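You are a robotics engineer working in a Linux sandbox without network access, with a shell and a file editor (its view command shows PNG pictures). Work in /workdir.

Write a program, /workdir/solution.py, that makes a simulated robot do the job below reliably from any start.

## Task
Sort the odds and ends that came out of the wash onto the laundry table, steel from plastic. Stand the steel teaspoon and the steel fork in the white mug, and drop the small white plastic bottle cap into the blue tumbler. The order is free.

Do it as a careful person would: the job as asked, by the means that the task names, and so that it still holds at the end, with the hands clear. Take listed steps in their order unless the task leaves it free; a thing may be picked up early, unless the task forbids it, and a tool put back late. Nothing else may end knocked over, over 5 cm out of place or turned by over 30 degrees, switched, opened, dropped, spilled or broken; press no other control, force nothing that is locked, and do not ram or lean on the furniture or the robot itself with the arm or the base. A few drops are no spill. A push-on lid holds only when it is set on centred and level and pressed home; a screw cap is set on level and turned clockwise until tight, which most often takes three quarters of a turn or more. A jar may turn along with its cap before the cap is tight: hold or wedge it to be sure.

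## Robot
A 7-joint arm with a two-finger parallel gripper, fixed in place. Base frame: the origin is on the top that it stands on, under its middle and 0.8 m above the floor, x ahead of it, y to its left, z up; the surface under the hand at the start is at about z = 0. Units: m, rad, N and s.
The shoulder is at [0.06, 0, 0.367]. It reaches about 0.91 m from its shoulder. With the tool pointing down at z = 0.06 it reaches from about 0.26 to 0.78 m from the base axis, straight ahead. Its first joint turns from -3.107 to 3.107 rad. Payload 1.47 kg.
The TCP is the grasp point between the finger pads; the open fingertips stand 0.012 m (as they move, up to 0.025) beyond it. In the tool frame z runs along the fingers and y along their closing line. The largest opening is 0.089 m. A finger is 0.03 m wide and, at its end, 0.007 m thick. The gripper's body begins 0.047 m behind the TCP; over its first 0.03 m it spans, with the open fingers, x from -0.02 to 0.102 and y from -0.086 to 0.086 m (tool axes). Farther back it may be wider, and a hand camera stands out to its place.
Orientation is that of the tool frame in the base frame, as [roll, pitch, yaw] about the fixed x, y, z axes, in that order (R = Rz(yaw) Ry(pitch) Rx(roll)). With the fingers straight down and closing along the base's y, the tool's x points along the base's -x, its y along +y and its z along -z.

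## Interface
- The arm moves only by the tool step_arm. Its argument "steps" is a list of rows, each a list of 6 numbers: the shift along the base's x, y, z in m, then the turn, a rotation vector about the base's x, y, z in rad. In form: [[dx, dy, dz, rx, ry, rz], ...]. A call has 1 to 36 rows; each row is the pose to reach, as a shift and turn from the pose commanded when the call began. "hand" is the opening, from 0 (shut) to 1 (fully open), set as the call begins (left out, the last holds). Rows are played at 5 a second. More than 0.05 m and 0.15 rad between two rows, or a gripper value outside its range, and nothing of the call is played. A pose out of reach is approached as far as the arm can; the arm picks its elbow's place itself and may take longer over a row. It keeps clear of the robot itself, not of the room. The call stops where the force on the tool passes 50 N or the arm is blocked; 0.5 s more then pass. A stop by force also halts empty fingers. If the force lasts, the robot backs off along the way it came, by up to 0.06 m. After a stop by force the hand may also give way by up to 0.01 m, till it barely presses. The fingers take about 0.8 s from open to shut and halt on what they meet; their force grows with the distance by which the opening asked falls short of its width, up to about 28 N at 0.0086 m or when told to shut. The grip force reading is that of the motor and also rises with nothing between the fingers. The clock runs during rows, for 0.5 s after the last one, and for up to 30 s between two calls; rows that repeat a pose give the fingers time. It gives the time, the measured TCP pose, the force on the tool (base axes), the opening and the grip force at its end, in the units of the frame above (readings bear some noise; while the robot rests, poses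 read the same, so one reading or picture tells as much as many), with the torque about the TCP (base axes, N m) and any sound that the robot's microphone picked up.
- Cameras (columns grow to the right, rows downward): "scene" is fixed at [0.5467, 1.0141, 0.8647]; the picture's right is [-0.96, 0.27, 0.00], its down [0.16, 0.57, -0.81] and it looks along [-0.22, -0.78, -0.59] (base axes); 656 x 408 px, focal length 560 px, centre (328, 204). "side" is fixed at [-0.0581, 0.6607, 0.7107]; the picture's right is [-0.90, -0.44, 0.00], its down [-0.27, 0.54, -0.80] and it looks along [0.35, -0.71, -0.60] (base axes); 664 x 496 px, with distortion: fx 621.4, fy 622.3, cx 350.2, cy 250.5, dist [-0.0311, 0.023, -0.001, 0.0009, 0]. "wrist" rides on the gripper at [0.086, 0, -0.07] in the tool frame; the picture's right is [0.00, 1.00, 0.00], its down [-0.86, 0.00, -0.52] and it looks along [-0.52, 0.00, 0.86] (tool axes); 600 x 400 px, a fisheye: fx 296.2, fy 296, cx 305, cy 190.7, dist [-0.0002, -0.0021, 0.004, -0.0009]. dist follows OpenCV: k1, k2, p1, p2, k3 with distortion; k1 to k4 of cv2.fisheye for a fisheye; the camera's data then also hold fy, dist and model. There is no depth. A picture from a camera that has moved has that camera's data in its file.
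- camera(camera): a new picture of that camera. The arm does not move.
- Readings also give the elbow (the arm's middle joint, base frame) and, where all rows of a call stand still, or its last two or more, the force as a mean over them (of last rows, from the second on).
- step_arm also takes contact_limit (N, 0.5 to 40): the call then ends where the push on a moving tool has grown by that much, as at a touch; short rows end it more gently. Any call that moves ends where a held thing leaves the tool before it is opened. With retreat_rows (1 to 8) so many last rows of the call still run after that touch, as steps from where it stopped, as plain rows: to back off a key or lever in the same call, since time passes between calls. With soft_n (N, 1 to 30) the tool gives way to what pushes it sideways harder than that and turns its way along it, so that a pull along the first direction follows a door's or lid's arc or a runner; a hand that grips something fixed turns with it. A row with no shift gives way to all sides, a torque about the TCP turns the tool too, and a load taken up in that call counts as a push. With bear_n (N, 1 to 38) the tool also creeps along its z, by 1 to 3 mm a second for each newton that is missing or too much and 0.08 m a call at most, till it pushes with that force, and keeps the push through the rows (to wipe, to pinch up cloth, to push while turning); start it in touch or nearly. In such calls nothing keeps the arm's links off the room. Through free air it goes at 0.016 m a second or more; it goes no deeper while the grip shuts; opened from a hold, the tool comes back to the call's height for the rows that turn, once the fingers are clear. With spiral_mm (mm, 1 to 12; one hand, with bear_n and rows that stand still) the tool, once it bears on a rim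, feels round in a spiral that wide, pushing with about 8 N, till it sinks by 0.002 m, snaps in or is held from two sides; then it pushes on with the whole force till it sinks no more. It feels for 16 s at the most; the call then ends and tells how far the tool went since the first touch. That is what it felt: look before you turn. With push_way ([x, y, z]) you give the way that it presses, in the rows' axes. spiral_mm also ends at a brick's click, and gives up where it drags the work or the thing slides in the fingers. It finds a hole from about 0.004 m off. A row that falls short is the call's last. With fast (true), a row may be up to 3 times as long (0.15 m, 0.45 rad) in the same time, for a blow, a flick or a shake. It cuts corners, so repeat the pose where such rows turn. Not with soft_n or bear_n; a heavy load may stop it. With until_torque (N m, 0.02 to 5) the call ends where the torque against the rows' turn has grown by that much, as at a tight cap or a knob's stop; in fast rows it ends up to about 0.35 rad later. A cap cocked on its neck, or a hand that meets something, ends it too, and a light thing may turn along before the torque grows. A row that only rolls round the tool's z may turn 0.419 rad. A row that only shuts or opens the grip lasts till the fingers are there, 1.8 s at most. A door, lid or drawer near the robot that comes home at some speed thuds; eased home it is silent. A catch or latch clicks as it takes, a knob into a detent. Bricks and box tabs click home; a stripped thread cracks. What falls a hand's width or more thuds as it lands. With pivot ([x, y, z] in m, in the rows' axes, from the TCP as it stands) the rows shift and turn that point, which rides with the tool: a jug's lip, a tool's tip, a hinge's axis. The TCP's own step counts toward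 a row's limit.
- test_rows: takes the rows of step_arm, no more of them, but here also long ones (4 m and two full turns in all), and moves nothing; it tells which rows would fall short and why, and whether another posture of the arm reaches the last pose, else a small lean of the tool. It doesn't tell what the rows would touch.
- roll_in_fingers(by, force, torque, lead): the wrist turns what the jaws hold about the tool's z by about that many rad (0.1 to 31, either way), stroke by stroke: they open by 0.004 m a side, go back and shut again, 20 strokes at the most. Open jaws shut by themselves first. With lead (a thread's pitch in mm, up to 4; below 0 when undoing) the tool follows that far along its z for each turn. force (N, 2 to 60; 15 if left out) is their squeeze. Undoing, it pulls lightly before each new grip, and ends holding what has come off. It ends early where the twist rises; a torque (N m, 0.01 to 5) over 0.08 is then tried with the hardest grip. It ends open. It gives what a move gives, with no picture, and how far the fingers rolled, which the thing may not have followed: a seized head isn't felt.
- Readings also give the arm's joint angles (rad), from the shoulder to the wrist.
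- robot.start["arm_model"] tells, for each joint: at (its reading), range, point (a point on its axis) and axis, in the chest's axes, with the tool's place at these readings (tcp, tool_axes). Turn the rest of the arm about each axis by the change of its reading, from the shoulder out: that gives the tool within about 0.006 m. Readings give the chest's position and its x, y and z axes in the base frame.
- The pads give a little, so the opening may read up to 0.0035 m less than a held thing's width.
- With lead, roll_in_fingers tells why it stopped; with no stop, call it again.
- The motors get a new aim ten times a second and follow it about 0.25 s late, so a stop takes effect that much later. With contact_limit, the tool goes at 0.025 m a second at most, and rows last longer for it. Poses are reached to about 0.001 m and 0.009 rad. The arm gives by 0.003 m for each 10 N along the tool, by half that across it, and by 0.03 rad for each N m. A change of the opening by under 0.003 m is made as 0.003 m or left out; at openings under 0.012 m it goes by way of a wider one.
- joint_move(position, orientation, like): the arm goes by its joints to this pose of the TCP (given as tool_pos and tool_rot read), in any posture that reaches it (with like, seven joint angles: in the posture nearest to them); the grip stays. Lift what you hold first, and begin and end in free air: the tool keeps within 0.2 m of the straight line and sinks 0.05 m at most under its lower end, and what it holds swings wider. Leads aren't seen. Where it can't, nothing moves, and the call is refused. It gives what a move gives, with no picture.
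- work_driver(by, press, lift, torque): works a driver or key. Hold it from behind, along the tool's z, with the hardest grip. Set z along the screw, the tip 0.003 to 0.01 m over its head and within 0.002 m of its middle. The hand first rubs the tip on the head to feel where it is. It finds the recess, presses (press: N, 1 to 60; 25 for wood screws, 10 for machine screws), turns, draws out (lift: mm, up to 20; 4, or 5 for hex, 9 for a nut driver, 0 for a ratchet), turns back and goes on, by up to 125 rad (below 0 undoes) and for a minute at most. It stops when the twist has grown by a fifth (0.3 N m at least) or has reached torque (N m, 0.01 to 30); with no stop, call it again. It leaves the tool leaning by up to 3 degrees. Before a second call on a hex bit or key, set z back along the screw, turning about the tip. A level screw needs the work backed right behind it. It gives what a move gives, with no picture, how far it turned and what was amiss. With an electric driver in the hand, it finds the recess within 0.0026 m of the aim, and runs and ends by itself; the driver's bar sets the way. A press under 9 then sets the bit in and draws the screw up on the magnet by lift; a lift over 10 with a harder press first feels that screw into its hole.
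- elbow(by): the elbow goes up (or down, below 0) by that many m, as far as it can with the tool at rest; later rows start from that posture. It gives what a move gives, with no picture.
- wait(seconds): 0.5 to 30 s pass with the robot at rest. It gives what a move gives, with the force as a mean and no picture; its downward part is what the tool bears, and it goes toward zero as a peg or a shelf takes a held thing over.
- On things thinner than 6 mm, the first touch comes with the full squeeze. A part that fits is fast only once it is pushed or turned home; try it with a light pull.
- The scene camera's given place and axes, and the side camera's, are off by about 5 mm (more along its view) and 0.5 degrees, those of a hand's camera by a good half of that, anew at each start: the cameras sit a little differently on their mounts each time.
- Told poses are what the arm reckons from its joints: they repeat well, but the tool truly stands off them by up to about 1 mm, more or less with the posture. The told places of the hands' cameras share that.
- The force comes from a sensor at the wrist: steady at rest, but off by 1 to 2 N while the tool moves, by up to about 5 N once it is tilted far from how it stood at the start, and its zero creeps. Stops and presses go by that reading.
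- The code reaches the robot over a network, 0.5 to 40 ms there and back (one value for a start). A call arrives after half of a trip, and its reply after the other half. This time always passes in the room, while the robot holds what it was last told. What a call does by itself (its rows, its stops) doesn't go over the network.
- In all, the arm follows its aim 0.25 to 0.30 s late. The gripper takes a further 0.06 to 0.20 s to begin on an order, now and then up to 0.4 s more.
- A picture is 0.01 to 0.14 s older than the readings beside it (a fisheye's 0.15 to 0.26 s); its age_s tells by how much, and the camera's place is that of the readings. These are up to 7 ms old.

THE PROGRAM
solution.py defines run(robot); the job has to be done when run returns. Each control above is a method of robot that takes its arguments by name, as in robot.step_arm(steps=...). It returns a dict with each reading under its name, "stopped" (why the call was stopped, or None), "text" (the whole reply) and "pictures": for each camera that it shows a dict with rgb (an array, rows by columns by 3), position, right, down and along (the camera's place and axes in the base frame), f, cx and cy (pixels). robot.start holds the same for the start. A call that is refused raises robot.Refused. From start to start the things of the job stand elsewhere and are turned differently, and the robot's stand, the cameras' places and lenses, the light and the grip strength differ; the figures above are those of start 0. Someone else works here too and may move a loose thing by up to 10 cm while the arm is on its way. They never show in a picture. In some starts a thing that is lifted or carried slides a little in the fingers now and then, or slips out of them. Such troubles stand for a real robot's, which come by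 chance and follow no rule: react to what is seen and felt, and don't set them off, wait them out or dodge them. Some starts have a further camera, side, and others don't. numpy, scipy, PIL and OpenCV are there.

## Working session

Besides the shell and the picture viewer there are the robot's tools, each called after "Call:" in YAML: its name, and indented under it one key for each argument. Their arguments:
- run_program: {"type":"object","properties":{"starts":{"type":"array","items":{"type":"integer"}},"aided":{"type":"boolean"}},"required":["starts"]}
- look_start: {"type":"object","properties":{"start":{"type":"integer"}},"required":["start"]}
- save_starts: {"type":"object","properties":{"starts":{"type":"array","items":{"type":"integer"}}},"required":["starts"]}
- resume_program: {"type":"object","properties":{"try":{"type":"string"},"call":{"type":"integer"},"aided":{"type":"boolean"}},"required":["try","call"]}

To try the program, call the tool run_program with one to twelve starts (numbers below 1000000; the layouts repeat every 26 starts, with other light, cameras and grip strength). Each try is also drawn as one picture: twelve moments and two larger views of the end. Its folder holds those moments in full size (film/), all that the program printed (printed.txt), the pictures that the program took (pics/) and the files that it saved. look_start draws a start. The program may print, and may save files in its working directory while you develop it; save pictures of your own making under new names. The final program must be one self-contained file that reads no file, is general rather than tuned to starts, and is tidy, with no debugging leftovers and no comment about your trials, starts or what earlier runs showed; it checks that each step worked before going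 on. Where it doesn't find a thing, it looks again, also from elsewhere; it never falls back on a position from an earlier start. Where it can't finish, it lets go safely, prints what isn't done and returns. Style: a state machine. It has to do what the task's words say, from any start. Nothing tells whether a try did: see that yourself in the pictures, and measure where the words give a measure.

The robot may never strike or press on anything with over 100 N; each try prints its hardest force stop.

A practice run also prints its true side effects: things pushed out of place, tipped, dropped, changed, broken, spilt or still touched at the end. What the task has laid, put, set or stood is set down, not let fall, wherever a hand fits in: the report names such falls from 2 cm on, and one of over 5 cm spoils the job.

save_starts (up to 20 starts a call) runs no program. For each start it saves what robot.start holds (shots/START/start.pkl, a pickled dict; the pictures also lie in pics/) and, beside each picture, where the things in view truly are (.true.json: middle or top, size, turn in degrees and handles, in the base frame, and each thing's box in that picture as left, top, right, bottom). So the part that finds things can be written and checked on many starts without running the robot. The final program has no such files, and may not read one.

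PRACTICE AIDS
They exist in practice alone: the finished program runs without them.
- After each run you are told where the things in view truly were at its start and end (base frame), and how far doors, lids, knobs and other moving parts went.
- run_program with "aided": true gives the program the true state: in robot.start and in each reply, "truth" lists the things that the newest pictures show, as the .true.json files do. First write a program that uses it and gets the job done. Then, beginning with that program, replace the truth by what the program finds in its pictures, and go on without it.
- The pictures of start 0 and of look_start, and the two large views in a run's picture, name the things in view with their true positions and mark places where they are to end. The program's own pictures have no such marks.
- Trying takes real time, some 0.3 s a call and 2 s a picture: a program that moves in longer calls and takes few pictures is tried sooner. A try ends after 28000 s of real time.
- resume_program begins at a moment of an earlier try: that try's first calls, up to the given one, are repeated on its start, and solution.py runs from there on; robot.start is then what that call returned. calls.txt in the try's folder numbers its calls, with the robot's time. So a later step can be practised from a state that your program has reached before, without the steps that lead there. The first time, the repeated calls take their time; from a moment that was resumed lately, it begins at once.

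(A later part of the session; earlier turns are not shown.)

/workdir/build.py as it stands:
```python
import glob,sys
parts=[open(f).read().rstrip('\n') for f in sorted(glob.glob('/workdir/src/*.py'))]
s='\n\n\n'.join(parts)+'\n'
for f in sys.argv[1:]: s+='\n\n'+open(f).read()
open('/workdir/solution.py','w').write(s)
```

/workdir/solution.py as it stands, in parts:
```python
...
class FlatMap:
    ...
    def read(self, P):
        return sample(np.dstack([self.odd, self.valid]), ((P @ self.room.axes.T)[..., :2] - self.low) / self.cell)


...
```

```bash
cd /workdir && cat src/d_vision.py; awk 'length>120' src/*.py; python -m pyflakes --version
```

```text
# ---------------------------------------------------------------- seeing

def ramp(x, zero, one):
    return np.clip((x - zero) / (one - zero), 0, 1).astype(np.float32)


def sample(image, uv):
    """The image's values at pixel positions of any shape; zero outside of it."""
    flat = uv.reshape(-1, 2).astype(np.float32)
    rows = np.resize(flat, (len(flat) // 1024 + 1, 1024, 2))
    values = cv2.remap(image, rows[..., 0], rows[..., 1], cv2.INTER_LINEAR)
    return values.reshape(-1, *image.shape[2:])[:len(flat)].reshape(uv.shape[:-1] + image.shape[2:])


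def tints(rgb):
    """Log colour ratios (red to green, blue to green) and log brightness."""
    log = np.log(np.asarray(rgb, np.float32) + 6)
    return np.stack([log[..., 0] - log[..., 1], log[..., 2] - log[..., 1]], -1), log.mean(-1)


class View:
    """One picture, with its lens, its colour classes and the parts of it that the robot hides."""

    def __init__(self, picture, robot_balls):
        self.rgb = np.ascontiguousarray(picture["rgb"][..., :3], np.uint8)
        self.position = np.array(picture["position"], float)
        self.axes = np.array([picture["right"], picture["down"], picture["along"]], float)
        self.told = self.position, self.axes
        self.focal = np.array([picture["f"], picture.get("fy", picture["f"])])
        self.centre = np.array([picture["cx"], picture["cy"]])
        self.dist = np.array(picture.get("dist", np.zeros(5)), float)
        self.fisheye = picture.get("model") == "fisheye"
        self.open = self.unhidden(robot_balls)
        self.smooth = cv2.GaussianBlur(self.rgb.astype(np.float32), (0, 0), 0.7)
        hue, strength, value = np.moveaxis(cv2.cvtColor(self.smooth / 255, cv2.COLOR_RGB2HSV), -1, 0)
        lit = value > 0.08
        self.maps = {name: (mask & lit).astype(np.float32) for name, mask in {
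            "wood": (hue > 22) & (hue < 55) & (strength > 0.28),
            "green": (hue > 100) & (hue < 200) & (strength > 0.12),
            "pink": (hue > 315) & (hue < 352) & (strength > 0.45)}.items()}

    def remount(self, offset):
        """Shifts and turns the camera from its told place, in its own axes."""
        position, axes = self.told
        self.position, self.axes = position + offset[:3] @ axes, Rotation.from_rotvec(offset[3:]).as_matrix().T @ axes

    def project(self, P):
        x, y, z = np.moveaxis((P - self.position) @ self.axes.T, -1, 0)
        k = self.dist
        if self.fisheye:
            r = np.hypot(x, y) + 1e-12
            angle = np.arctan2(r, z)
            scale = angle * np.polyval([*k[3::-1], 1], np.minimum(angle, 1.4) ** 2) / r
            a, b = x * scale, y * scale
        else:
            a, b = x / np.maximum(z, 1e-3), y / np.maximum(z, 1e-3)
            r2 = a * a + b * b
            scale = np.polyval([k[4], k[1], k[0], 1], np.minimum(r2, 1))
            a, b = (a * scale + 2 * k[2] * a * b + k[3] * (r2 + 2 * a * a),
                    b * scale + 2 * k[3] * a * b + k[2] * (r2 + 2 * b * b))
        return np.stack([a, b], -1) * self.focal + self.centre

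    def unhidden(self, balls, step=4):
        """1 where the picture shows neither the robot nor the lens's dark corners."""
        height, width = self.rgb.shape[:2]
        columns, rows = np.meshgrid(np.arange(step / 2, width, step), np.arange(step / 2, height, step))
        flat = (np.stack([columns, rows], -1) - self.centre) / self.focal
        r = np.linalg.norm(flat, axis=-1, keepdims=True) + 1e-9
        angle = r if self.fisheye else np.arctan(r)
        rays = np.concatenate([flat / r * np.sin(angle), np.cos(angle)], -1) @ self.axes
        balls = np.vstack([balls, [(0.06, 0, z, 0.062 if z < 0.13 else 0.054) for z in np.arange(0.11, 0.4, 0.03)],
                           [(-0.1, 0.17, z, 0.038) for z in np.arange(0.11, 0.8, 0.03)]])
        to = balls[:, :3] - self.position
        distance = np.linalg.norm(to, axis=1)
        seen = distance > balls[:, 3] + 0.01
        spread = np.arcsin(balls[seen, 3] / distance[seen]) + 0.012
        hidden = (rays @ unit(to[seen]).T > np.cos(spread)).any(-1) | (angle[..., 0] > 1.05)
        crossings = (np.array(PLATE)[:, None, None] - self.position) / np.where(rays == 0, 1e-9, rays)
        enter, leave = crossings.min(0).max(-1), crossings.max(0).min(-1)
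        hidden |= (enter < leave + 0.004) & (leave > 0)
        return cv2.resize((~hidden).astype(np.float32), (width, height), interpolation=cv2.INTER_NEAREST)

    def balance(self, room):
        """Adds the colour classes that depend on the light; the table's wood is the grey card."""
        u, v = np.meshgrid(np.arange(-0.2, 0.7, 0.01), room.wall - np.arange(0.01, TABLE_DEPTH, 0.01))
        uv = self.project(room.to_base(u, v))
        wood = sample(self.smooth, uv)[sample(self.maps["wood"] * self.open, uv) > 0.9]
        wood_tint, wood_light = (np.median(x, 0) for x in tints(wood if len(wood) > 30 else [(150, 120, 70)]))
        tint, light = tints(self.smooth)
        red, blue = np.moveaxis(tint - (wood_tint - WOOD_TINT), -1, 0)
        # Glossy sides mirror the table, so both classes reach some way toward the wood's colour.
        warm = np.clip((red * WOOD_TINT[0] + blue * WOOD_TINT[1]) / (WOOD_TINT @ WOOD_TINT), 0, 0.3)
        self.maps["white"] = (ramp(np.hypot(red - warm * WOOD_TINT[0], blue - warm * WOOD_TINT[1]), 0.28, 0.12)
                              * ramp(light - wood_light, -1.25, -0.85))
        # The mat's pale stripes are not white; they lie between purple ones.
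        disc = cv2.getStructuringElement(cv2.MORPH_ELLIPSE, (int(0.01 * self.focal[0] / self.position[2]) | 1,) * 2)
        self.maps["white"] *= 1 - cv2.morphologyEx(ramp(red + blue, 0.03, 0.12), cv2.MORPH_CLOSE, disc)
        self.maps["blue"] = ramp(np.minimum(blue, (blue - red) / 1.6), 0.2, 0.4)
        self.maps["faint blue"] = ramp(blue, -0.3, 0.05) * ramp(blue - red, -0.5, -0.1)
        return self

    def without(self, things, grow=2):
        """The open part of the picture, less what these things cover."""
        covered = np.zeros(self.open.shape, np.uint8)
        for thing in things:
            hull = cv2.convexHull(np.clip(self.project(thing.points()), -2000, 2000).round().astype(np.int32))
            cv2.fillConvexPoly(covered, hull, 1)
        return self.open * (1 - cv2.dilate(covered, np.ones((2 * grow + 1,) * 2, np.uint8)))

    def share_of(self, colour, P):
        """The share of each row of points that shows this colour, and the share that is in sight at all."""
        uv = self.project(P)
        seen = sample(self.open, uv)
        return (sample(self.maps[colour], uv) * seen).sum(-1) / (seen.sum(-1) + 1e-6), seen.mean(-1)

    def share_seen(self, thing, others=()):
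        return sample(self.without(others), self.project(thing.points())).mean()

    def error_at(self, point):
        """How far off a place that is read from this view may be."""
        return 0.011 * np.sum((point - self.position) ** 2) / self.position[2]


def find_wall(views, near=None):
    """Angle and distance of the line where the wood meets the green wall, and how much of it was seen."""
    def best(angles, distances, gap):
        angle, distance, u = np.meshgrid(angles, distances, np.arange(-0.1, 0.9, 0.01), indexing="ij")
        line = heading(angle) * distance[..., None] + heading(angle + np.pi / 2) * u[..., None]
        votes = sum((1 if view.fisheye else 0.3)
                    * (sample(view.maps["wood"], view.project(line - gap * heading(angle)))
                       * sample(view.maps["green"], view.project(line + gap * heading(angle)))).sum(-1)
                    for view in views)
        i, j = np.unravel_index(cv2.GaussianBlur(votes, (3, 3), 0).argmax(), votes.shape)
        return angles[i], distances[j], votes[i, j]

    angle, distance = near or best(np.radians(np.arange(-180, 180, 2.0)), np.arange(0.25, 0.7, 0.01), 0.02)[:2]
    return best(angle + np.radians(np.arange(-3, 3.1, 0.25)), distance + np.arange(-0.03, 0.031, 0.002), 0.005)


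def find_tray(views, room):
    """The box, in table axes, round the pink tray, or None. It errs on the large side."""
    u, v = np.meshgrid(np.arange(-0.6, 0.9, 0.004), room.wall - np.arange(0, TABLE_DEPTH, 0.004))
    votes = looks = 1e-3
    for view in views:
        uv, weight = view.project(room.to_base(u, v, TRAY_HEIGHT)), 3 if view.fisheye else 1
        votes = votes + weight * sample(view.maps["pink"] * view.open, uv)
        looks = looks + weight * sample(view.open, uv)
    mask = cv2.morphologyEx(((votes > 0.4 * looks) & (looks > 0.5)).astype(np.uint8), cv2.MORPH_CLOSE, np.ones((5, 5)))
    count, labels, stats, _ = cv2.connectedComponentsWithStats(cv2.morphologyEx(mask, cv2.MORPH_OPEN, np.ones((3, 3))))
    if count < 2 or stats[1:, cv2.CC_STAT_AREA].max() < 250:
        return None
    patch = labels == 1 + stats[1:, cv2.CC_STAT_AREA].argmax()
    return np.array([(u[patch].min() - 0.05, v[patch].min(), -1), (u[patch].max(), room.wall, TRAY_HEIGHT + 0.004)])


def fit_tray(views, room):
    """The tray's box with its two sides toward the work set where the best views show them."""
    box = room.tray.copy()
    for corner, axis, outward in ((1, 0, 1), (0, 1, -1)):
        edges = box[corner, axis] + outward * np.arange(-0.08, 0.04, 0.001)
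        along = box[1 - corner, 1 - axis] - outward * np.linspace(-0.04, -0.17, 30)
        u, v = (edges[:, None], along)[::1 - 2 * axis]
        found = []
        for view in views:
            (foot, seen), (rim, _) = (view.share_of("pink", room.to_base(u, v, z)) for z in (0.005, TRAY_HEIGHT))
            if min(foot.max(), rim.max()) > 0.7:
                last = min(np.flatnonzero(foot > 0.5)[-1], np.flatnonzero(rim > 0.5)[-1])
                if last < len(edges) - 8 and seen[last:last + 8].min() > 0.4:
                    found.append((view.error_at(room.to_base(u, v).mean((0, 1))), edges[last]))
        if found:
            box[corner, axis] = np.median([edge for _, edge in sorted(found)[:3]]) + outward * 0.003
    return box


def climb(score, start, steps):
    """Improves the parameters start on ever finer grids; score rates many sets of them at once."""
    best = np.array(start, float)
    grid = np.stack(np.meshgrid(*[np.arange(-2, 3)] * len(best)), -1).reshape(-1, len(best))
    grid = grid[np.argsort(np.abs(grid).sum(1), kind="stable")[:140]]
    for step in steps:
        trials = best + grid * step
        scores = score(trials, step[0])
        best = trials[scores.argmax()]
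    return best, float(scores.max())


def outline_score(view, shape, at, lying, blur, mask, bleed=1.0):
    """How well the shape's colour fills its outline and stops there, from 0 to 1, for many places at once.

    bleed: by how many pixels the colour runs over the outline."""
    uv = view.project(shape.rings(at, lying))
    corner = np.take_along_axis(uv, (uv @ heading(np.linspace(0, 2 * np.pi, 24, endpoint=False))[:, :2].T)
                                .argmax(1)[..., None], 1)
    edge = np.roll(corner, -1, 1) - corner
    length = np.linalg.norm(edge, axis=-1)
    outward = (edge[..., ::-1] * (1, -1) / (length[..., None] + 1e-9))[:, :, None]
    rim = corner[:, :, None] + np.array([1 / 6, 1 / 2, 5 / 6])[:, None] * edge[:, :, None]
    rim = rim + np.reshape(bleed, (-1, 1, 1, 1)) * outward
    middle = uv.mean(1)[:, None, None]
    pixels = view.focal[0] / np.linalg.norm(np.c_[at, np.zeros(len(at))] - view.position, axis=1)
    band = np.maximum(1.2, (blur + 0.0012) * pixels)[:, None, None, None]
    layers = np.dstack([view.maps[shape.colour], mask, view.maps.get("faint " + shape.colour, view.maps[shape.colour])])
    inside, outside = (sample(layers, rim + side * band * outward) for side in (-1, 1))
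    core = np.max([sample(view.maps[shape.colour], rim + share * (middle - rim))
                   for share in ((0.2, 0.5) if shape.is_vessel else (0.7,))], 0)
    weight = length[..., None] * inside[..., 1] * outside[..., 1]
    total = np.maximum(weight.sum((1, 2)), 0.7 * 3 * length.sum(1))
    contrast = (weight * (inside - outside)[..., ::2].max(-1)).sum((1, 2)) / total
    filled = (weight * core).sum((1, 2)) / (weight.sum((1, 2)) + 1e-6)
    return contrast * (0.3 + 0.7 * filled)


def search_places(room, near, radius, step):
    u, v = np.meshgrid(np.arange(*TABLE_SPAN, step), room.wall - np.arange(0.01, TABLE_DEPTH, step))
    P = room.to_base(u, v).reshape(-1, 3)
    keep = room.on_table(P)
    if near is not None:
        keep &= np.linalg.norm(P[:, :2] - near, axis=1) < radius
    return P[keep, :2]


def find_round(view, room, shape, others=(), near=None, radius=0.15, may_lie=False):
    """The best fit of a mug, tumbler or cap in this view, or None."""
    step = shape.rim / 4
    mask = view.without(others)
    places = search_places(room, near, radius, step)
    found = []
    for lying in (False, True)[:1 + may_lie]:
        middles = np.c_[places, np.full(len(places), shape.rim if lying else 0.9 * shape.height)]
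        probes = middles[:, None] + 0.75 * shape.rim * heading(np.arange(8) * np.pi / 4)
        trials = places[sample(view.maps[shape.colour] * mask, view.project(probes)).mean(1) > 0.4]
        trials = np.c_[trials, np.ones(len(trials))]
        if lying:
            trials = np.array([(*p, yaw) for p in trials[::2] for yaw in np.arange(12) * np.pi / 6])
        if not len(trials):
            continue

        def score(x, blur):
            return outline_score(view, shape, x[:, :2], x[:, 3] if lying else None, blur, mask, x[:, 2].clip(0, 2.5))

        scores = np.concatenate([score(trials[i:i + 2000], step) for i in range(0, len(trials), 2000)])
        size = trials.shape[1]
        for _ in range(4 if lying else 2):
            start = trials[scores.argmax()]
            if scores.max() > 0.15:
                x = climb(score, start, np.outer((0.5, 0.2, 0.07, 0.03), (step, step, 3, 0.3)[:size]))[0]
                found.append(replace(shape, at=tuple(x[:2]), lying=x[3] if lying else None,
                                     score=float(score(x[None], shape.rim / 12)[0]) - 0.12 * lying))
            scores[np.linalg.norm((trials - start) * (1, 1, 0, 0.03)[:size], axis=1) < shape.rim] = -1
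    return max(found, key=lambda thing: thing.score, default=None)


def find_ears(views, mug):
    """The ways in which the mug's handle may stand out: all that no view shows to be bare."""
    ways = np.linspace(0, 2 * np.pi, 24, endpoint=False)
    out, z, aside = (x.ravel() for x in np.meshgrid((0.058, 0.064), np.linspace(0.03, 0.068, 6), (-0.1, 0, 0.1)))
    P = np.r_[mug.at, 0] + heading(ways[:, None] + aside) * out[:, None] + z[:, None] * UP
    bare = np.zeros(len(ways), bool)
    for view in views:
        uv = view.project(P)
        seen = sample(view.without([mug]), uv) > 0.9
        white = (sample(view.maps["white"], uv) * seen).sum(1) / np.maximum(seen.sum(1), 1)
        bare |= (seen.mean(1) > 0.6) & (white < 0.08)
    return tuple(ways[~bare])


def bare_ground(rgb, valid, wood, cell):
    """A map of the table with all narrow things taken away. Cloth keeps its stripes, which run toward the wall."""
    def block(length, width):
        return np.ones((int(length / cell) | 1, int(width / cell) | 1))

    cloth = cv2.morphologyEx(valid * (wood < 0.5), cv2.MORPH_CLOSE, block(0.014, 0.014)) * valid
    cloth *= cv2.dilate(cv2.morphologyEx(cloth, cv2.MORPH_OPEN, block(0.04, 0.04)), block(0.3, 0))
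    plain, ground = valid - cloth, rgb
    if plain.any():
        nearest = distance_transform_edt(plain == 0, return_distances=False, return_indices=True)
        wide = cv2.blur(rgb * plain[..., None], (41, 41)) / (cv2.blur(plain, (41, 41))[..., None] + 1e-6)
        ground = np.where(plain[..., None] > 0, rgb, wide[tuple(nearest)])
    ground = cv2.medianBlur(ground.clip(0, 255).astype(np.uint8), int(0.05 / cell) | 1)
    rows, columns = np.nonzero(cloth)
    along = np.arange(-5, 6)[:, None] * int(0.016 / cell) + rows
    there = (along >= 0) & (along < len(rgb)) & (valid[along % len(rgb), columns] > 0)
    samples = np.sort(np.where(there[..., None], rgb[along % len(rgb), columns], np.inf), 0)
    ground[rows, columns] = samples[there.sum(0) // 2, np.arange(len(rows))]
    return ground


class FlatMap:
    """The table from above as one view shows it, marked where something narrow differs from what lies round it."""

    def __init__(self, view, room, others, low, high, cell):
        self.room, self.low, self.cell = room, np.array(low), cell
        u, v = np.meshgrid(np.arange(low[0], high[0], cell), np.arange(low[1], high[1], cell))
        P = room.to_base(u, v, 0.002)
        uv = view.project(P)
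        tray = cv2.dilate(cv2.morphologyEx(view.maps["pink"], cv2.MORPH_OPEN, np.ones((3, 3))), np.ones((7, 7)))
        self.valid = ((sample(view.without(others) - tray, uv) > 0.9) & room.on_table(P)).astype(np.float32)
        rgb = sample(view.smooth, uv)
        ground = bare_ground(rgb, self.valid, sample(view.maps["wood"], uv), cell)
        (tint, light), (ground_tint, ground_light) = tints(rgb), tints(ground)
        self.odd = self.valid * ramp(np.hypot(np.linalg.norm(tint - ground_tint, axis=-1),
                                              0.4 * np.maximum(np.abs(light - ground_light) - 0.25, 0)), 0.05, 0.33)

    def read(self, P):
        return sample(np.dstack([self.odd, self.valid]), ((P @ self.room.axes.T)[..., :2] - self.low) / self.cell)


def stencil(shape, cell):
    """Points on and round a utensil, from its middle, and how far each is covered by it."""
    along, across = np.meshgrid(np.arange(-shape.length / 2 - 0.012, shape.length / 2 + 0.012, 0.0005),
                                np.arange(-0.022, 0.0221, 0.0005))
    on = shape.covers(along, across)
    near = distance_transform_edt(~on) * 0.0005 < 0.009
    soft = cv2.GaussianBlur(on.astype(np.float32), (0, 0), 0.7 * cell / 0.0005)
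    pick = (slice(None, None, round(cell / 0.0005)),) * 2
    return tuple(x[pick][near[pick]] for x in (along, across, soft))


def flat_score(flat, points, trials, share=0.85):
    """How well a utensil's stencil matches the map at each (x, y, yaw), up to 1 if this share of it is in sight."""
    along, across, cover = points
    P = (np.c_[trials[:, :2], np.zeros(len(trials))][:, None] + heading(trials[:, 2])[:, None] * along[:, None]
         + heading(trials[:, 2] + np.pi / 2)[:, None] * across[:, None])
    odd, valid = np.moveaxis(flat.read(P), -1, 0)
    count = valid.sum(1, keepdims=True) + 1e-6
    a = valid * (odd - (valid * odd).sum(1, keepdims=True) / count)
    b = valid * (cover - (valid * cover).sum(1, keepdims=True) / count)
    match = (a * b).sum(1) / np.sqrt(((a * a).sum(1) + 0.004 * count[:, 0]) * (b * b).sum(1) + 1e-9)
    return match * np.sqrt(np.minimum(1, (valid * cover).sum(1) / cover.sum() / share))


def find_utensil(view, room, shape, others=(), near=None, radius=0.15):
    """The best fit of a fork or spoon that lies flat on the table in this view, or None."""
    places = search_places(room, near, radius, 0.005)
    if not len(places):
        return None
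    Q = places @ room.axes[:2, :2].T
    flat = FlatMap(view, room, others, Q.min(0) - 0.11, Q.max(0) + 0.11, 0.002)
    along, across, cover = points = stencil(shape, 0.002)
    allowed = np.zeros(flat.odd.shape, np.uint8)
    allowed[tuple(((Q - flat.low) / flat.cell).round().astype(int).T[::-1])] = 1
    allowed = cv2.dilate(allowed, np.ones((5, 5))) > 0
    size, trials = int(shape.length / 2 / flat.cell) + 10, []
    for yaw in np.radians(np.arange(0, 360, 5)):
        offset = (np.outer(along, heading(yaw)) + np.outer(across, heading(yaw + np.pi / 2))) @ room.axes[:2].T
        kernel = np.zeros((2 * size + 1,) * 2, np.float32)
        np.add.at(kernel, tuple((offset / flat.cell + size).round().astype(int).T[::-1]), cover - cover.mean())
        response = cv2.filter2D(flat.odd, -1, kernel, borderType=cv2.BORDER_CONSTANT) * allowed
        peaks = np.argwhere(allowed & (response == cv2.dilate(response, np.ones((9, 9)))))
        peaks = peaks[np.argsort(-response[tuple(peaks.T)])[:20]]
        trials += [(*room.to_base(*(flat.low + peak[::-1] * flat.cell))[:2], yaw) for peak in peaks]
    if not trials:
        return None
    trials, found = np.array(trials), []
    scores = flat_score(flat, points, trials)
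    for _ in range(6):
        start = trials[scores.argmax()]
        found.append(climb(lambda x, _: flat_score(flat, points, x), start, np.outer((1, 0.5), (0.002, 0.002, 0.03))))
        apart = trials - start
        scores[(np.linalg.norm(apart[:, :2], axis=1) < 0.03) & (np.cos(apart[:, 2]) > 0.8)] = -1
    x = max(found, key=lambda f: f[1])[0]
    return fit_utensil(view, room, replace(shape, at=tuple(x[:2]), yaw=x[2]), others)


def fit_utensil(view, room, guess, others=()):
    """Refines the place of a utensil."""
    middle = (guess.middle @ room.axes.T)[:2]
    flat = FlatMap(view, room, others, middle - 0.14, middle + 0.14, 0.001)
    pixel = np.linalg.norm(guess.middle - view.position) / view.focal[0]
    points = stencil(guess, 0.001 if pixel < 0.0012 else 0.0015)
    x, score = climb(lambda x, _: flat_score(flat, points, x), (*guess.at, guess.yaw),
                     np.outer((1, 0.5, 0.2), (0.0015, 0.0015, 0.015)))
    return replace(guess, at=tuple(x[:2]), yaw=x[2], score=score)


def lies_there(view, room, utensil):
    """Whether a view from right over its handle shows the utensil at its known place, and not farther along."""
    middle = (utensil.middle @ room.axes.T)[:2]
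    flat = FlatMap(view, room, (), middle - 0.2, middle + 0.2, 0.001)
    along, aside = (x.reshape(-1, 1) for x in np.meshgrid(np.arange(-20, 21) * 0.005, np.arange(-4, 5) * 0.001))
    at = utensil.middle + along * heading(utensil.yaw) + aside * heading(utensil.yaw + np.pi / 2)
    scores = flat_score(flat, stencil(utensil, 0.0015), np.c_[at[:, :2], np.full(len(at), utensil.yaw)], 0.1)
    shift = np.abs(along[:, 0])
    return scores[shift < 0.012].max() > max(0.45, scores[shift > 0.03].max() - 0.2)


def find(view, room, name, others, near=None, radius=0.15):
    """The thing of this name where the view clearly shows it, or None."""
    shape = SHAPES[name]
    if isinstance(shape, Utensil):
        fit = find_utensil(view, room, shape, others, near, radius)
    else:
        fit = find_round(view, room, shape, others, near, radius, may_lie=name != "mug")
    if fit is None or fit.score < {"tumbler": 0.5, "mug": 0.58, "cap": 0.8}.get(name, 0.74):
        return None
    fit = replace(fit, error=view.error_at(fit.middle) / view.share_seen(fit, others).clip(0.4, 1) ** 2)
    return replace(fit, ears=find_ears([view], fit)) if name == "mug" else fit


def floor_contrast(view, tumbler, height=0.018):
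    """How much lighter one part of the tumbler's floor is than another; an empty floor is evenly dark."""
    x, y = np.meshgrid(*[np.linspace(-0.024, 0.024, 25)] * 2)
    P = np.stack([x, y, np.full_like(x, height)], -1)[np.hypot(x, y) < 0.024] + tumbler.grip_spot
    at_rim = view.position + (P - view.position) * (view.position[2] - tumbler.height) / (view.position[2] - height)
    P = P[np.linalg.norm(at_rim[:, :2] - tumbler.at, axis=1) < tumbler.rim - 0.005]
    red = np.log(sample(view.smooth, view.project(P))[:, 0] + 6) if len(P) else [0]
    return np.subtract(*np.percentile(red, (80, 10)))


class Edges:
    """The edges that a view shows in and round the mug, less the mug's own: how clear each is and how it runs.

    An edge's normal is kept as a squared complex number, so that it counts alike whichever side is the lighter."""

    def __init__(self, view, mug):
        self.view, self.mug = view, mug
        log = np.log(view.rgb.astype(np.float32) + 12)
        fine = cv2.GaussianBlur(log, (0, 0), 0.9) - 0.7 * cv2.GaussianBlur(log, (0, 0), 2.5)
        field = ((cv2.Sobel(fine, -1, 1, 0) + 1j * cv2.Sobel(fine, -1, 0, 1)) ** 2).sum(-1)
        size = np.abs(field)
        crest = size >= 0.5 * cv2.dilate(size, np.ones((3, 3)))
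        self.field = field * view.open * crest / (size + 2 * np.percentile(size[view.open > 0], 30) + 0.08)
        ring = heading(np.arange(48) * np.pi / 24)
        floor, inner, outer = (view.project(mug.grip_spot + z * UP + radius * ring) for radius, z in (
            (mug.foot - 0.0035, MUG_FLOOR), (mug.rim - 0.004, mug.height), (mug.rim, mug.height)))
        for circle in (floor, inner, outer):
            self.strike_out(circle, 5)
        self.mouth = cv2.fillConvexPoly(np.zeros_like(view.open), outer.round().astype(np.int32), 1)
        self.scale = np.ptp(outer, axis=0).max() / (2 * mug.rim)

    @staticmethod
    def normals(uv):
        return (np.roll(uv, 1, -2) - np.roll(uv, -1, -2)) @ (0.5j, -0.5) + 1e-9

    def strike_out(self, uv, width=3):
        """Leaves the edges that run along this closed row of pixels out of further matches."""
        ways, corners = np.zeros(self.field.shape), uv.round().astype(int).tolist()
        for a, b, way in zip(corners, corners[1:] + corners, np.angle(self.normals(uv)) + 2 * np.pi):
            cv2.line(ways, a, b, way, width)
        self.field[(ways > 0) & (np.cos(np.angle(self.field) - 2 * ways) > 0.6)] = 0

    def matcher(self, blur, size):
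        """A function that tells for closed rows of points, round a thing this long, how well they run along edges.

        It weighs the whole outline against the part that is seen in the mug's mouth, and gives up to 1."""
        layers = cv2.GaussianBlur(np.dstack([self.field.real, self.field.imag]), (0, 0), blur) * np.hypot(1, blur)
        layers = np.dstack([layers, self.mouth]).astype(np.float32)

        def match(P):
            uv = self.view.project(P)
            normal, (real, imaginary, in_mouth) = self.normals(uv), np.moveaxis(sample(layers, uv), -1, 0)
            length = np.abs(normal)
            fit = np.minimum(1, ((real - 1j * imaginary) * (normal / length) ** 2).real)
            in_sight = np.maximum(in_mouth, P[..., 2] > self.mug.height)
            means = [(fit * length * part).sum(1) / np.maximum((length * part).sum(1), least * size * self.scale)
                     for part, least in ((in_sight, 1.4), (in_mouth, 0.9))]
            return np.sqrt(np.maximum(means, 0).prod(0))

        return match


def contour(shape, cell=0.0005):
    """Points round a utensil's outline: how far each is from its tip, and to its side."""
    back, across = np.meshgrid(np.arange(-0.002, shape.length + 0.002, cell), np.arange(-0.015, 0.0151, cell))
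    on = shape.covers(shape.length / 2 - back, across).astype(np.uint8)
    columns, rows = max(cv2.findContours(on, cv2.RETR_EXTERNAL, cv2.CHAIN_APPROX_NONE)[0], key=len)[::6, 0].T
    return back[rows, columns], across[rows, columns]


def fit_standing(edges, shape, alone):
    """The best fit of a utensil that leans in the mug: its score, its place from the mug's foot, and its outline.

    One that is alone there rests on the floor and the rim."""
    mug, (back, across) = edges.mug, contour(shape)

    def frame(x):
        """The tip, the way up and the way across, for rows of (x, y, z, way, lean, roll)."""
        way, lean, roll = x[:, 3], x[:, 4:5], x[:, 5:]
        up, level = heading(way) * np.sin(lean) + UP * np.cos(lean), heading(way + np.pi / 2)
        return x[:, :3], up, level * np.cos(roll) + np.cross(up, level) * np.sin(roll)

    def outline(x):
        tip, up, side = (v[:, None] for v in frame(x))
        return mug.grip_spot + tip + up * back[:, None] + side * across[:, None]

    def score(match, x, _=None):
        tip, up, _ = frame(x)
        at_rim = tip + up * (mug.height - tip[:, 2:]) / up[:, 2:]
        out, raised = np.linalg.norm([at_rim[:, :2], tip[:, :2]], axis=-1), tip[:, 2] - MUG_FLOOR
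        faults = [50 * (out.max(0) - mug.foot + 0.002), -50 * raised, (20 if alone else 2) * raised,
                  8 * alone * (0.028 - out[0]), (0.5 if alone else 0.15) * (0.42 - x[:, 4]), 0.1 * np.abs(x[:, 5])]
        return match(outline(x)) - np.maximum(faults, 0).sum(0)

    spots = np.vstack([r * heading(np.arange(0, 2 * np.pi, 0.005 / r)) for r in np.arange(0.004, 0.036, 0.006)])
    tip, rest = (x.reshape(-1, 3) for x in np.broadcast_arrays(spots[:, None], spots))
    trials = np.c_[tip + MUG_FLOOR * UP, np.arctan2(*(rest - tip).T[1::-1]),
                   np.arctan2(np.linalg.norm(rest - tip, axis=1), mug.height - MUG_FLOOR), np.zeros(len(tip))]
    trials = trials[trials[:, 4] > 0.12]
    rough, fine = (partial(score, edges.matcher(blur, shape.length)) for blur in (2, 1))
    steps = np.outer((1, 1, 0.5, 0.5), (0.002, 0.002, 0.004, 0.03, 0.03, 0.2))
    starts = trials[np.argsort(-np.concatenate([rough(part) for part in np.array_split(trials, 10)]))[:40]]
    x, value = max((climb(fine, start, steps) for start in starts), key=lambda fit: fit[1])
    tip, up, _ = (v[0] for v in frame(x[None]))
    return value, Standing(tip, tip + shape.length * up), outline(x[None])[0]


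def find_standing(view, mug, names, expected):
    """Those of these utensils that a view from above shows standing in the mug, with their places from its foot.

    One that is not expected there has to show more clearly."""
    edges, found = Edges(view, mug), {}
    for name in names if unit(view.position - mug.landmark)[2] > 0.92 else ():
        score, standing, outline = fit_standing(edges, SHAPES[name], alone=not found)
        if score > (0.32 if name not in expected else 0.2 if found else 0.24):
            found[name] = standing
            edges.strike_out(view.project(outline))
    return found
python3.13: No module named pyflakes
```

```bash
cd /workdir && python build.py && python -c "import ast;ast.parse(open('solution.py').read())" && wc -l solution.py && grep -n -E "truth|open\(|pickle|_log" solution.py; cp solution.py old/solution_052.py
```

```text
2176 solution.py
```

Call:
run_program:
  starts: [3000,3001,3002,3003,3004,3005]

```text
start 3000: the program ran to its end; ended at 287 s after 186 calls; force stops 0; side effects: none; picture: runs/052_start3000/film.png
truly, at the start (base frame, m): teaspoon middle [0.199, 0.117, 0.002], turned -35.0 degrees; mug top [0.375, 0.368, 0.004], turned -178.0 degrees; fork middle [0.23, 0.32, 0.002], turned 90.0 degrees; bottle cap middle [0.333, 0.245, 0.008], turned 101.0 degrees; plastic tumbler middle [0.093, 0.324, 0.053], turned -129.0 degrees; laundry window casement middle [0.549, 0.084, 0.692], turned to 0.0 degrees (shut 0.0, open 70.0); clothes peg middle [0.413, -0.046, 0.009], turned -87.0 degrees; peg jaw middle [0.404, -0.046, 0.009], turned to -0.0 degrees (shut 0.0, open 18.0); peg jaw middle [0.381, -0.046, 0.009], turned to -0.0 degrees (shut 0.0, open 18.0); clothes peg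 middle [0.372, -0.046, 0.009], turned 87.0 degrees; peg jaw middle [0.35, -0.045, 0.009], turned to -0.0 degrees (shut 0.0, open 18.0); clothes peg middle [0.341, -0.046, 0.009], turned 94.0 degrees; clothes peg middle [0.32, -0.046, 0.009], turned -86.0 degrees; peg jaw middle [0.311, -0.046, 0.009], turned to -0.0 degrees (shut 0.0, open 18.0); peg jaw middle [0.412, -0.128, 0.009], turned to -0.0 degrees (shut 0.0, open 18.0); clothes peg middle [0.403, -0.129, 0.009], turned 94.0 degrees
truly, at the end (base frame, m): teaspoon middle [0.373, 0.372, 0.064], turned 125.0 degrees; fork middle [0.397, 0.364, 0.082], turned 180.0 degrees; bottle cap middle [0.095, 0.322, 0.012], turned 130.0 degrees; plastic tumbler middle [0.093, 0.324, 0.053], turned -129.0 degrees; enamel mug middle [0.36, 0.368, 0.043], turned -178.0 degrees; peg jaw middle [0.218, -0.046, 0.009], turned to -0.0 degrees (shut 0.0, open 18.0); clothes peg middle [0.227, -0.046, 0.009], turned -87.0 degrees
truly, parts that move: laundry window casement turns from 0 (shut) to 70 (open) degrees: 0 at the start, 0 to 0 on the way, 0 at the end; peg jaw turns from 0 (shut) to 18 (open) degrees: -0 at the start, -0 to -0 on the way, -0 at the end; peg jaw turns from 0 (shut) to 18 (open) degrees: -0 at the start, -0 to -0 on the way, -0 at the end; peg jaw turns from 0 (shut) to 18 (open) degrees: -0 at the start, -0 to -0 on the way, -0 at the end; peg jaw turns from 0 (shut) to 18 (open) degrees: -0 at the start, -0 to -0 on the way, -0 at the end; peg jaw turns from 0 (shut) to 18 (open) degrees: -0 at the start, -0 to -0 on the way, -0 at the end; peg jaw turns from 0 (shut) to 18 (open) degrees: -0 at the start, -0 to -0 on the way, -0 at the end; peg jaw turns from 0 (shut) to 18 (open) degrees: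 -0 at the start, -0 to -0 on the way, -0 at the end
The cap is in the tumbler.
The fork is in the mug.
The teaspoon is in the mug.

start 3001: the program ran to its end; ended at 391 s after 244 calls; force stops 0; side effects: none; picture: runs/052_start3001/film.png
truly, at the start (base frame, m): teaspoon middle [0.387, -0.144, 0.002], turned 100.0 degrees; mug top [0.432, 0.042, 0.004], turned -35.0 degrees; fork middle [0.238, 0.029, 0.002], turned 107.0 degrees; bottle cap middle [0.3, -0.233, 0.008], turned 27.0 degrees; plastic tumbler middle [0.291, 0.238, 0.053], turned -46.0 degrees; enamel mug middle [0.444, 0.033, 0.043], turned -35.0 degrees; pillowcase middle [0.524, 0.399, 0.009], its own corners [[0.508, 0.184, 0.009], [0.722, 0.393, 0.015], [0.545, 0.593, 0.009], [0.331, 0.385, 0.011]], 100% lying open
truly, at the end (base frame, m): teaspoon middle [0.43, 0.036, 0.057], turned 66.0 degrees; mug top [0.432, 0.042, 0.004], turned -34.0 degrees; fork middle [0.428, 0.012, 0.081], turned 99.0 degrees; bottle cap middle [0.286, 0.245, 0.012], turned 92.0 degrees; plastic tumbler middle [0.291, 0.238, 0.053], turned -46.0 degrees; enamel mug middle [0.444, 0.033, 0.043], turned -34.0 degrees
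truly, parts that move: peg jaw turns from 0 (shut) to 18 (open) degrees: -0 at the start, -0 to -0 on the way, -0 at the end; peg jaw turns from 0 (shut) to 18 (open) degrees: -0 at the start, -0 to -0 on the way, -0 at the end; peg jaw turns from 0 (shut) to 18 (open) degrees: -0 at the start, -0 to -0 on the way, -0 at the end; peg jaw turns from 0 (shut) to 18 (open) degrees: -0 at the start, -0 to -0 on the way, -0 at the end; peg jaw turns from 0 (shut) to 18 (open) degrees: -0 at the start, -0 to -0 on the way, -0 at the end; peg jaw turns from 0 (shut) to 18 (open) degrees: -0 at the start, -0 to -0 on the way, -0 at the end; peg jaw turns from 0 (shut) to 18 (open) degrees: -0 at the start, -0 to -0 on the way, -0 at the end; peg jaw turns from 0 (shut) to 18 (open) degrees: -0 at the start, -0 to -0 on the way, -0 at the end
fork, grasp: it has been moved
The cap is in the tumbler.
The fork is in the mug.
The teaspoon is in the mug.

start 3002: the program ran to its end; ended at 297 s after 193 calls; force stops 0; side effects: none; picture: runs/052_start3002/film.png
truly, at the start (base frame, m): teaspoon middle [0.101, -0.179, 0.002], turned -99.0 degrees; fork middle [0.215, -0.065, 0.002], turned -160.0 degrees; bottle cap middle [0.181, -0.24, 0.008], turned 95.0 degrees; plastic tumbler middle [0.335, -0.229, 0.053], turned 128.0 degrees; enamel mug middle [0.15, -0.337, 0.043], turned 156.0 degrees; clothes peg middle [-0.046, -0.372, 0.009], turned -3.0 degrees; peg jaw middle [-0.046, -0.35, 0.009], turned to -0.0 degrees (shut 0.0, open 18.0); peg jaw middle [-0.046, -0.381, 0.009], turned to -0.0 degrees (shut 0.0, open 18.0); clothes peg middle [-0.046, -0.341, 0.009], turned 4.0 degrees; peg jaw middle [-0.046, -0.404, 0.009], turned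 to -0.0 degrees (shut 0.0, open 18.0); clothes peg middle [-0.046, -0.32, 0.009], turned -176.0 degrees; clothes peg middle [-0.046, -0.413, 0.009], turned -177.0 degrees; peg jaw middle [-0.046, -0.311, 0.009], turned to -0.0 degrees (shut 0.0, open 18.0); peg jaw middle [-0.046, -0.288, 0.009], turned to -0.0 degrees (shut 0.0, open 18.0); clothes peg middle [-0.046, -0.279, 0.009], turned 3.0 degrees; peg jaw middle [-0.046, -0.257, 0.009], turned to -0.0 degrees (shut 0.0, open 18.0)
truly, at the end (base frame, m): teaspoon middle [0.161, -0.343, 0.064], turned 179.0 degrees; mug top [0.164, -0.343, 0.004], turned 156.0 degrees; fork middle [0.178, -0.367, 0.078], turned 116.0 degrees; bottle cap middle [0.343, -0.228, 0.012], turned 86.0 degrees; plastic tumbler middle [0.336, -0.229, 0.053], turned 128.0 degrees; enamel mug middle [0.15, -0.337, 0.043], turned 156.0 degrees
truly, parts that move: peg jaw turns from 0 (shut) to 18 (open) degrees: -0 at the start, -0 to -0 on the way, -0 at the end; peg jaw turns from 0 (shut) to 18 (open) degrees: -0 at the start, -0 to -0 on the way, -0 at the end; peg jaw turns from 0 (shut) to 18 (open) degrees: -0 at the start, -0 to -0 on the way, -0 at the end; peg jaw turns from 0 (shut) to 18 (open) degrees: -0 at the start, -0 to -0 on the way, -0 at the end; peg jaw turns from 0 (shut) to 18 (open) degrees: -0 at the start, -0 to -0 on the way, -0 at the end; peg jaw turns from 0 (shut) to 18 (open) degrees: -0 at the start, -0 to -0 on the way, -0 at the end; peg jaw turns from 0 (shut) to 18 (open) degrees: -0 at the start, -0 to -0 on the way, -0 at the end; peg jaw turns from 0 (shut) to 18 (open) degrees: -0 at the start, -0 to -0 on the way, -0 at the end
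The cap is in the tumbler.
The fork is in the mug.
The teaspoon is in the mug.

start 3003: the program ran to its end; ended at 307 s after 194 calls; force stops 0; side effects: none; picture: runs/052_start3003/film.png
truly, at the start (base frame, m): teaspoon middle [0.438, -0.021, 0.002], turned 125.0 degrees; fork middle [0.21, 0.066, 0.002], turned -166.0 degrees; bottle cap middle [0.286, -0.101, 0.008], turned -178.0 degrees; plastic tumbler middle [0.345, 0.272, 0.053], turned -70.0 degrees; enamel mug middle [0.515, 0.066, 0.043], turned 53.0 degrees
truly, at the end (base frame, m): teaspoon middle [0.509, 0.061, 0.06], turned -149.0 degrees; mug top [0.506, 0.054, 0.004], turned 54.0 degrees; fork middle [0.535, 0.056, 0.079], turned 167.0 degrees; plastic tumbler middle [0.345, 0.273, 0.053], turned -70.0 degrees; enamel mug middle [0.515, 0.066, 0.043], turned 54.0 degrees; clothes peg middle [0.163, -0.157, 0.009], turned -132.0 degrees; clothes peg middle [0.178, -0.173, 0.009], turned 48.0 degrees; peg jaw middle [0.185, -0.179, 0.009], turned to -0.0 degrees (shut 0.0, open 18.0); peg jaw middle [0.157, -0.151, 0.009], turned to -0.0 degrees (shut 0.0, open 18.0); clothes peg middle [0.2, -0.195, 0.009], turned 48.0 degrees; peg jaw middle [0.207, -0.201, 0.009], turned to -0.0 degrees (shut 0.0, open 18.0); peg jaw middle [0.222, -0.217, 0.009], turned to -0.0 degrees (shut 0.0, open 18.0); clothes peg middle [0.229, -0.223, 0.009], turned -131.0 degrees; clothes peg middle [0.244, -0.239, 0.009], turned 49.0 degrees; peg jaw middle [0.251, -0.245, 0.009], turned to -0.0 degrees (shut 0.0, open 18.0); clothes peg middle [0.266, -0.26, 0.009], turned 42.0 degrees
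truly, parts that move: peg jaw turns from 0 (shut) to 18 (open) degrees: -0 at the start, -0 to -0 on the way, -0 at the end; peg jaw turns from 0 (shut) to 18 (open) degrees: -0 at the start, -0 to -0 on the way, -0 at the end; peg jaw turns from 0 (shut) to 18 (open) degrees: -0 at the start, -0 to -0 on the way, -0 at the end; peg jaw turns from 0 (shut) to 18 (open) degrees: -0 at the start, -0 to -0 on the way, -0 at the end; peg jaw turns from 0 (shut) to 18 (open) degrees: -0 at the start, -0 to -0 on the way, -0 at the end; peg jaw turns from 0 (shut) to 18 (open) degrees: -0 at the start, -0 to -0 on the way, -0 at the end; peg jaw turns from 0 (shut) to 18 (open) degrees: -0 at the start, -0 to -0 on the way, -0 at the end; peg jaw turns from 0 (shut) to 18 (open) degrees: -0 at the start, -0 to -0 on the way, -0 at the end
teaspoon, grasp: it has been moved
The cap is in the tumbler.
The fork is in the mug.
The teaspoon is in the mug.

start 3004: the program ran to its end; ended at 477 s after 299 calls; force stops 0; side effects: none; picture: runs/052_start3004/film.png
truly, at the start (base frame, m): teaspoon middle [0.189, -0.179, 0.002], turned -173.0 degrees; mug top [0.389, -0.259, 0.004], turned -94.0 degrees; fork middle [0.215, -0.07, 0.002], turned -157.0 degrees; bottle cap middle [0.172, -0.28, 0.008], turned 18.0 degrees; plastic tumbler middle [0.393, 0.004, 0.053], turned -114.0 degrees; enamel mug middle [0.388, -0.274, 0.043], turned -94.0 degrees
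truly, at the end (base frame, m): teaspoon middle [0.392, -0.259, 0.063], turned 6.0 degrees; fork middle [0.374, -0.282, 0.078], turned 60.0 degrees; bottle cap middle [0.388, 0.001, 0.012], turned 99.0 degrees; plastic tumbler middle [0.392, 0.004, 0.053], turned -114.0 degrees; enamel mug middle [0.388, -0.274, 0.043], turned -94.0 degrees
truly, parts that move: peg jaw turns from 0 (shut) to 18 (open) degrees: -0 at the start, -0 to -0 on the way, -0 at the end; peg jaw turns from 0 (shut) to 18 (open) degrees: -0 at the start, -0 to -0 on the way, -0 at the end; peg jaw turns from 0 (shut) to 18 (open) degrees: -0 at the start, -0 to -0 on the way, -0 at the end; peg jaw turns from 0 (shut) to 18 (open) degrees: -0 at the start, -0 to -0 on the way, -0 at the end; peg jaw turns from 0 (shut) to 18 (open) degrees: -0 at the start, -0 to -0 on the way, -0 at the end; peg jaw turns from 0 (shut) to 18 (open) degrees: -0 at the start, -0 to -0 on the way, -0 at the end; peg jaw turns from 0 (shut) to 18 (open) degrees: -0 at the start, -0 to -0 on the way, -0 at the end; peg jaw turns from 0 (shut) to 18 (open) degrees: -0 at the start, -0 to -0 on the way, -0 at the end
cap, grasp: the jaws shut to 0.0281 m, not to 0.0340 m
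fork, shift: it slipped out of the fingers
teaspoon, grasp: the jaws shut to 0.0000 m, not to 0.0120 m
teaspoon, seat: the hand did not arrive: stopped in row 26: the held thing left the tool; the commanded pose is now the measured one
teaspoon, deliver: it got stuck on its way into the mug
The cap is in the tumbler.
The fork is in the mug.
The teaspoon is in the mug.

start 3005: the program ran to its end; ended at 899 s after 537 calls; force stops 0; side effects: none; picture: runs/052_start3005/film.png
truly, at the start (base frame, m): teaspoon middle [0.192, 0.074, 0.002], turned 81.0 degrees; mug top [0.573, 0.101, 0.004], turned -116.0 degrees; fork middle [0.301, -0.001, 0.002], turned 78.0 degrees; bottle cap middle [0.376, -0.205, 0.008], turned 102.0 degrees; plastic tumbler middle [0.19, 0.268, 0.053], turned 130.0 degrees; enamel mug middle [0.567, 0.088, 0.043], turned -116.0 degrees
truly, at the end (base frame, m): teaspoon middle [0.174, 0.083, 0.002], turned 48.0 degrees; fork middle [0.575, 0.074, 0.078], turned 89.0 degrees; plastic tumbler middle [0.19, 0.268, 0.053], turned 130.0 degrees; enamel mug middle [0.567, 0.088, 0.043], turned -116.0 degrees; peg jaw middle [0.157, -0.151, 0.009], turned to -0.0 degrees (shut 0.0, open 18.0); clothes peg middle [0.163, -0.157, 0.009], turned -132.0 degrees; clothes peg middle [0.178, -0.173, 0.009], turned 48.0 degrees; peg jaw middle [0.185, -0.179, 0.009], turned to -0.0 degrees (shut 0.0, open 18.0)
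truly, parts that move: peg jaw turns from 0 (shut) to 18 (open) degrees: -0 at the start, -0 to -0 on the way, -0 at the end; peg jaw turns from 0 (shut) to 18 (open) degrees: -0 at the start, -0 to -0 on the way, -0 at the end; peg jaw turns from 0 (shut) to 18 (open) degrees: -0 at the start, -0 to -0 on the way, -0 at the end; peg jaw turns from 0 (shut) to 18 (open) degrees: -0 at the start, -0 to -0 on the way, -0 at the end; peg jaw turns from 0 (shut) to 18 (open) degrees: -0 at the start, -0 to -0 on the way, -0 at the end; peg jaw turns from 0 (shut) to 18 (open) degrees: -0 at the start, -0 to -0 on the way, -0 at the end; peg jaw turns from 0 (shut) to 18 (open) degrees: -0 at the start, -0 to -0 on the way, -0 at the end; peg jaw turns from 0 (shut) to 18 (open) degrees: -0 at the start, -0 to -0 on the way, -0 at the end
fork, grasp: it has been moved
teaspoon, grasp: the jaws shut to 0.0000 m, not to 0.0120 m
teaspoon, grasp: the jaws shut to 0.0000 m, not to 0.0120 m
teaspoon, grasp: the jaws shut to 0.0000 m, not to 0.0120 m
teaspoon, grasp: the jaws shut to 0.0000 m, not to 0.0120 m
teaspoon, grasp: the jaws shut to 0.0000 m, not to 0.0120 m
teaspoon, grasp: the jaws shut to 0.0000 m, not to 0.0120 m
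teaspoon, grasp: the jaws shut to 0.0000 m, not to 0.0120 m
teaspoon, grasp: the jaws shut to 0.0000 m, not to 0.0120 m
teaspoon, grasp: the jaws shut to 0.0000 m, not to 0.0120 m
teaspoon, grasp: the jaws shut to 0.0000 m, not to 0.0120 m
teaspoon, grasp: the jaws shut to 0.0000 m, not to 0.0120 m
teaspoon, grasp: the jaws shut to 0.0000 m, not to 0.0120 m
The cap is in the tumbler.
The fork is in the mug.
Not done: the teaspoon was not seen to be in the mug.
```

```bash
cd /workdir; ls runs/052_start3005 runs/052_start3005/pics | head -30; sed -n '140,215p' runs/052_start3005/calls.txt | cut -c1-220
```

```text
runs/052_start3005:
calls.txt
film
film.png
pics
printed.txt
solution.py

runs/052_start3005/pics:
000_scene.json
000_scene.png
000_side.json
000_side.png
000_wrist.json
000_wrist.png
006_wrist.json
006_wrist.png
012_wrist.json
012_wrist.png
016_wrist.json
016_wrist.png
021_wrist.json
021_wrist.png
028_wrist.json
028_wrist.png
041_scene.json
041_scene.png
043_wrist.json
043_wrist.png
045_side.json
140 230.8 s wait
141 230.8 s camera
142 235.8 s step_arm
143 238.8 s step_arm
144 239.8 s wait
145 239.8 s camera
146 240.9 s wait
147 240.9 s camera
148 242.0 s wait
149 242.1 s camera
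150 243.3 s step_arm
151 244.3 s wait
152 246.9 s step_arm
153 248.9 s joint_move
154 250.0 s wait
155 250.0 s camera
156 254.6 s joint_move
157 255.6 s wait
158 255.6 s camera
159 259.4 s joint_move
160 261.2 s joint_move
161 262.2 s wait
162 262.2 s camera
163 263.6 s step_arm
164 271.5 s joint_move
165 273.5 s joint_move
166 275.3 s joint_move
167 277.1 s joint_move
168 278.8 s joint_move
169 279.9 s joint_move
170 280.9 s wait
171 281.0 s camera
172 286.7 s step_arm
173 288.3 s step_arm
174 289.6 s step_arm
175 291.0 s step_arm
176 292.0 s wait
177 292.0 s camera
178 293.3 s step_arm
179 294.5 s step_arm
180 295.6 s step_arm
181 296.8 s step_arm
182 298.0 s step_arm
183 299.1 s step_arm
184 300.7 s step_arm
185 302.3 s step_arm
186 305.0 s step_arm
187 306.4 s joint_move
188 308.4 s joint_move
189 310.3 s joint_move
190 311.3 s wait
191 311.4 s camera
192 314.7 s joint_move
193 315.7 s wait
194 315.8 s camera
195 320.0 s joint_move
196 321.0 s wait
197 321.0 s camera
198 322.3 s step_arm
199 330.2 s joint_move
200 332.0 s joint_move
201 333.8 s joint_move
202 334.9 s wait
203 334.9 s camera
204 341.2 s step_arm
205 342.8 s step_arm
206 344.2 s step_arm
207 345.5 s step_arm
208 346.7 s step_arm
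209 347.8 s step_arm
210 349.0 s step_arm
211 350.2 s step_arm
212 351.5 s step_arm
213 353.1 s step_arm
214 355.9 s step_arm
215 357.9 s joint_move
```

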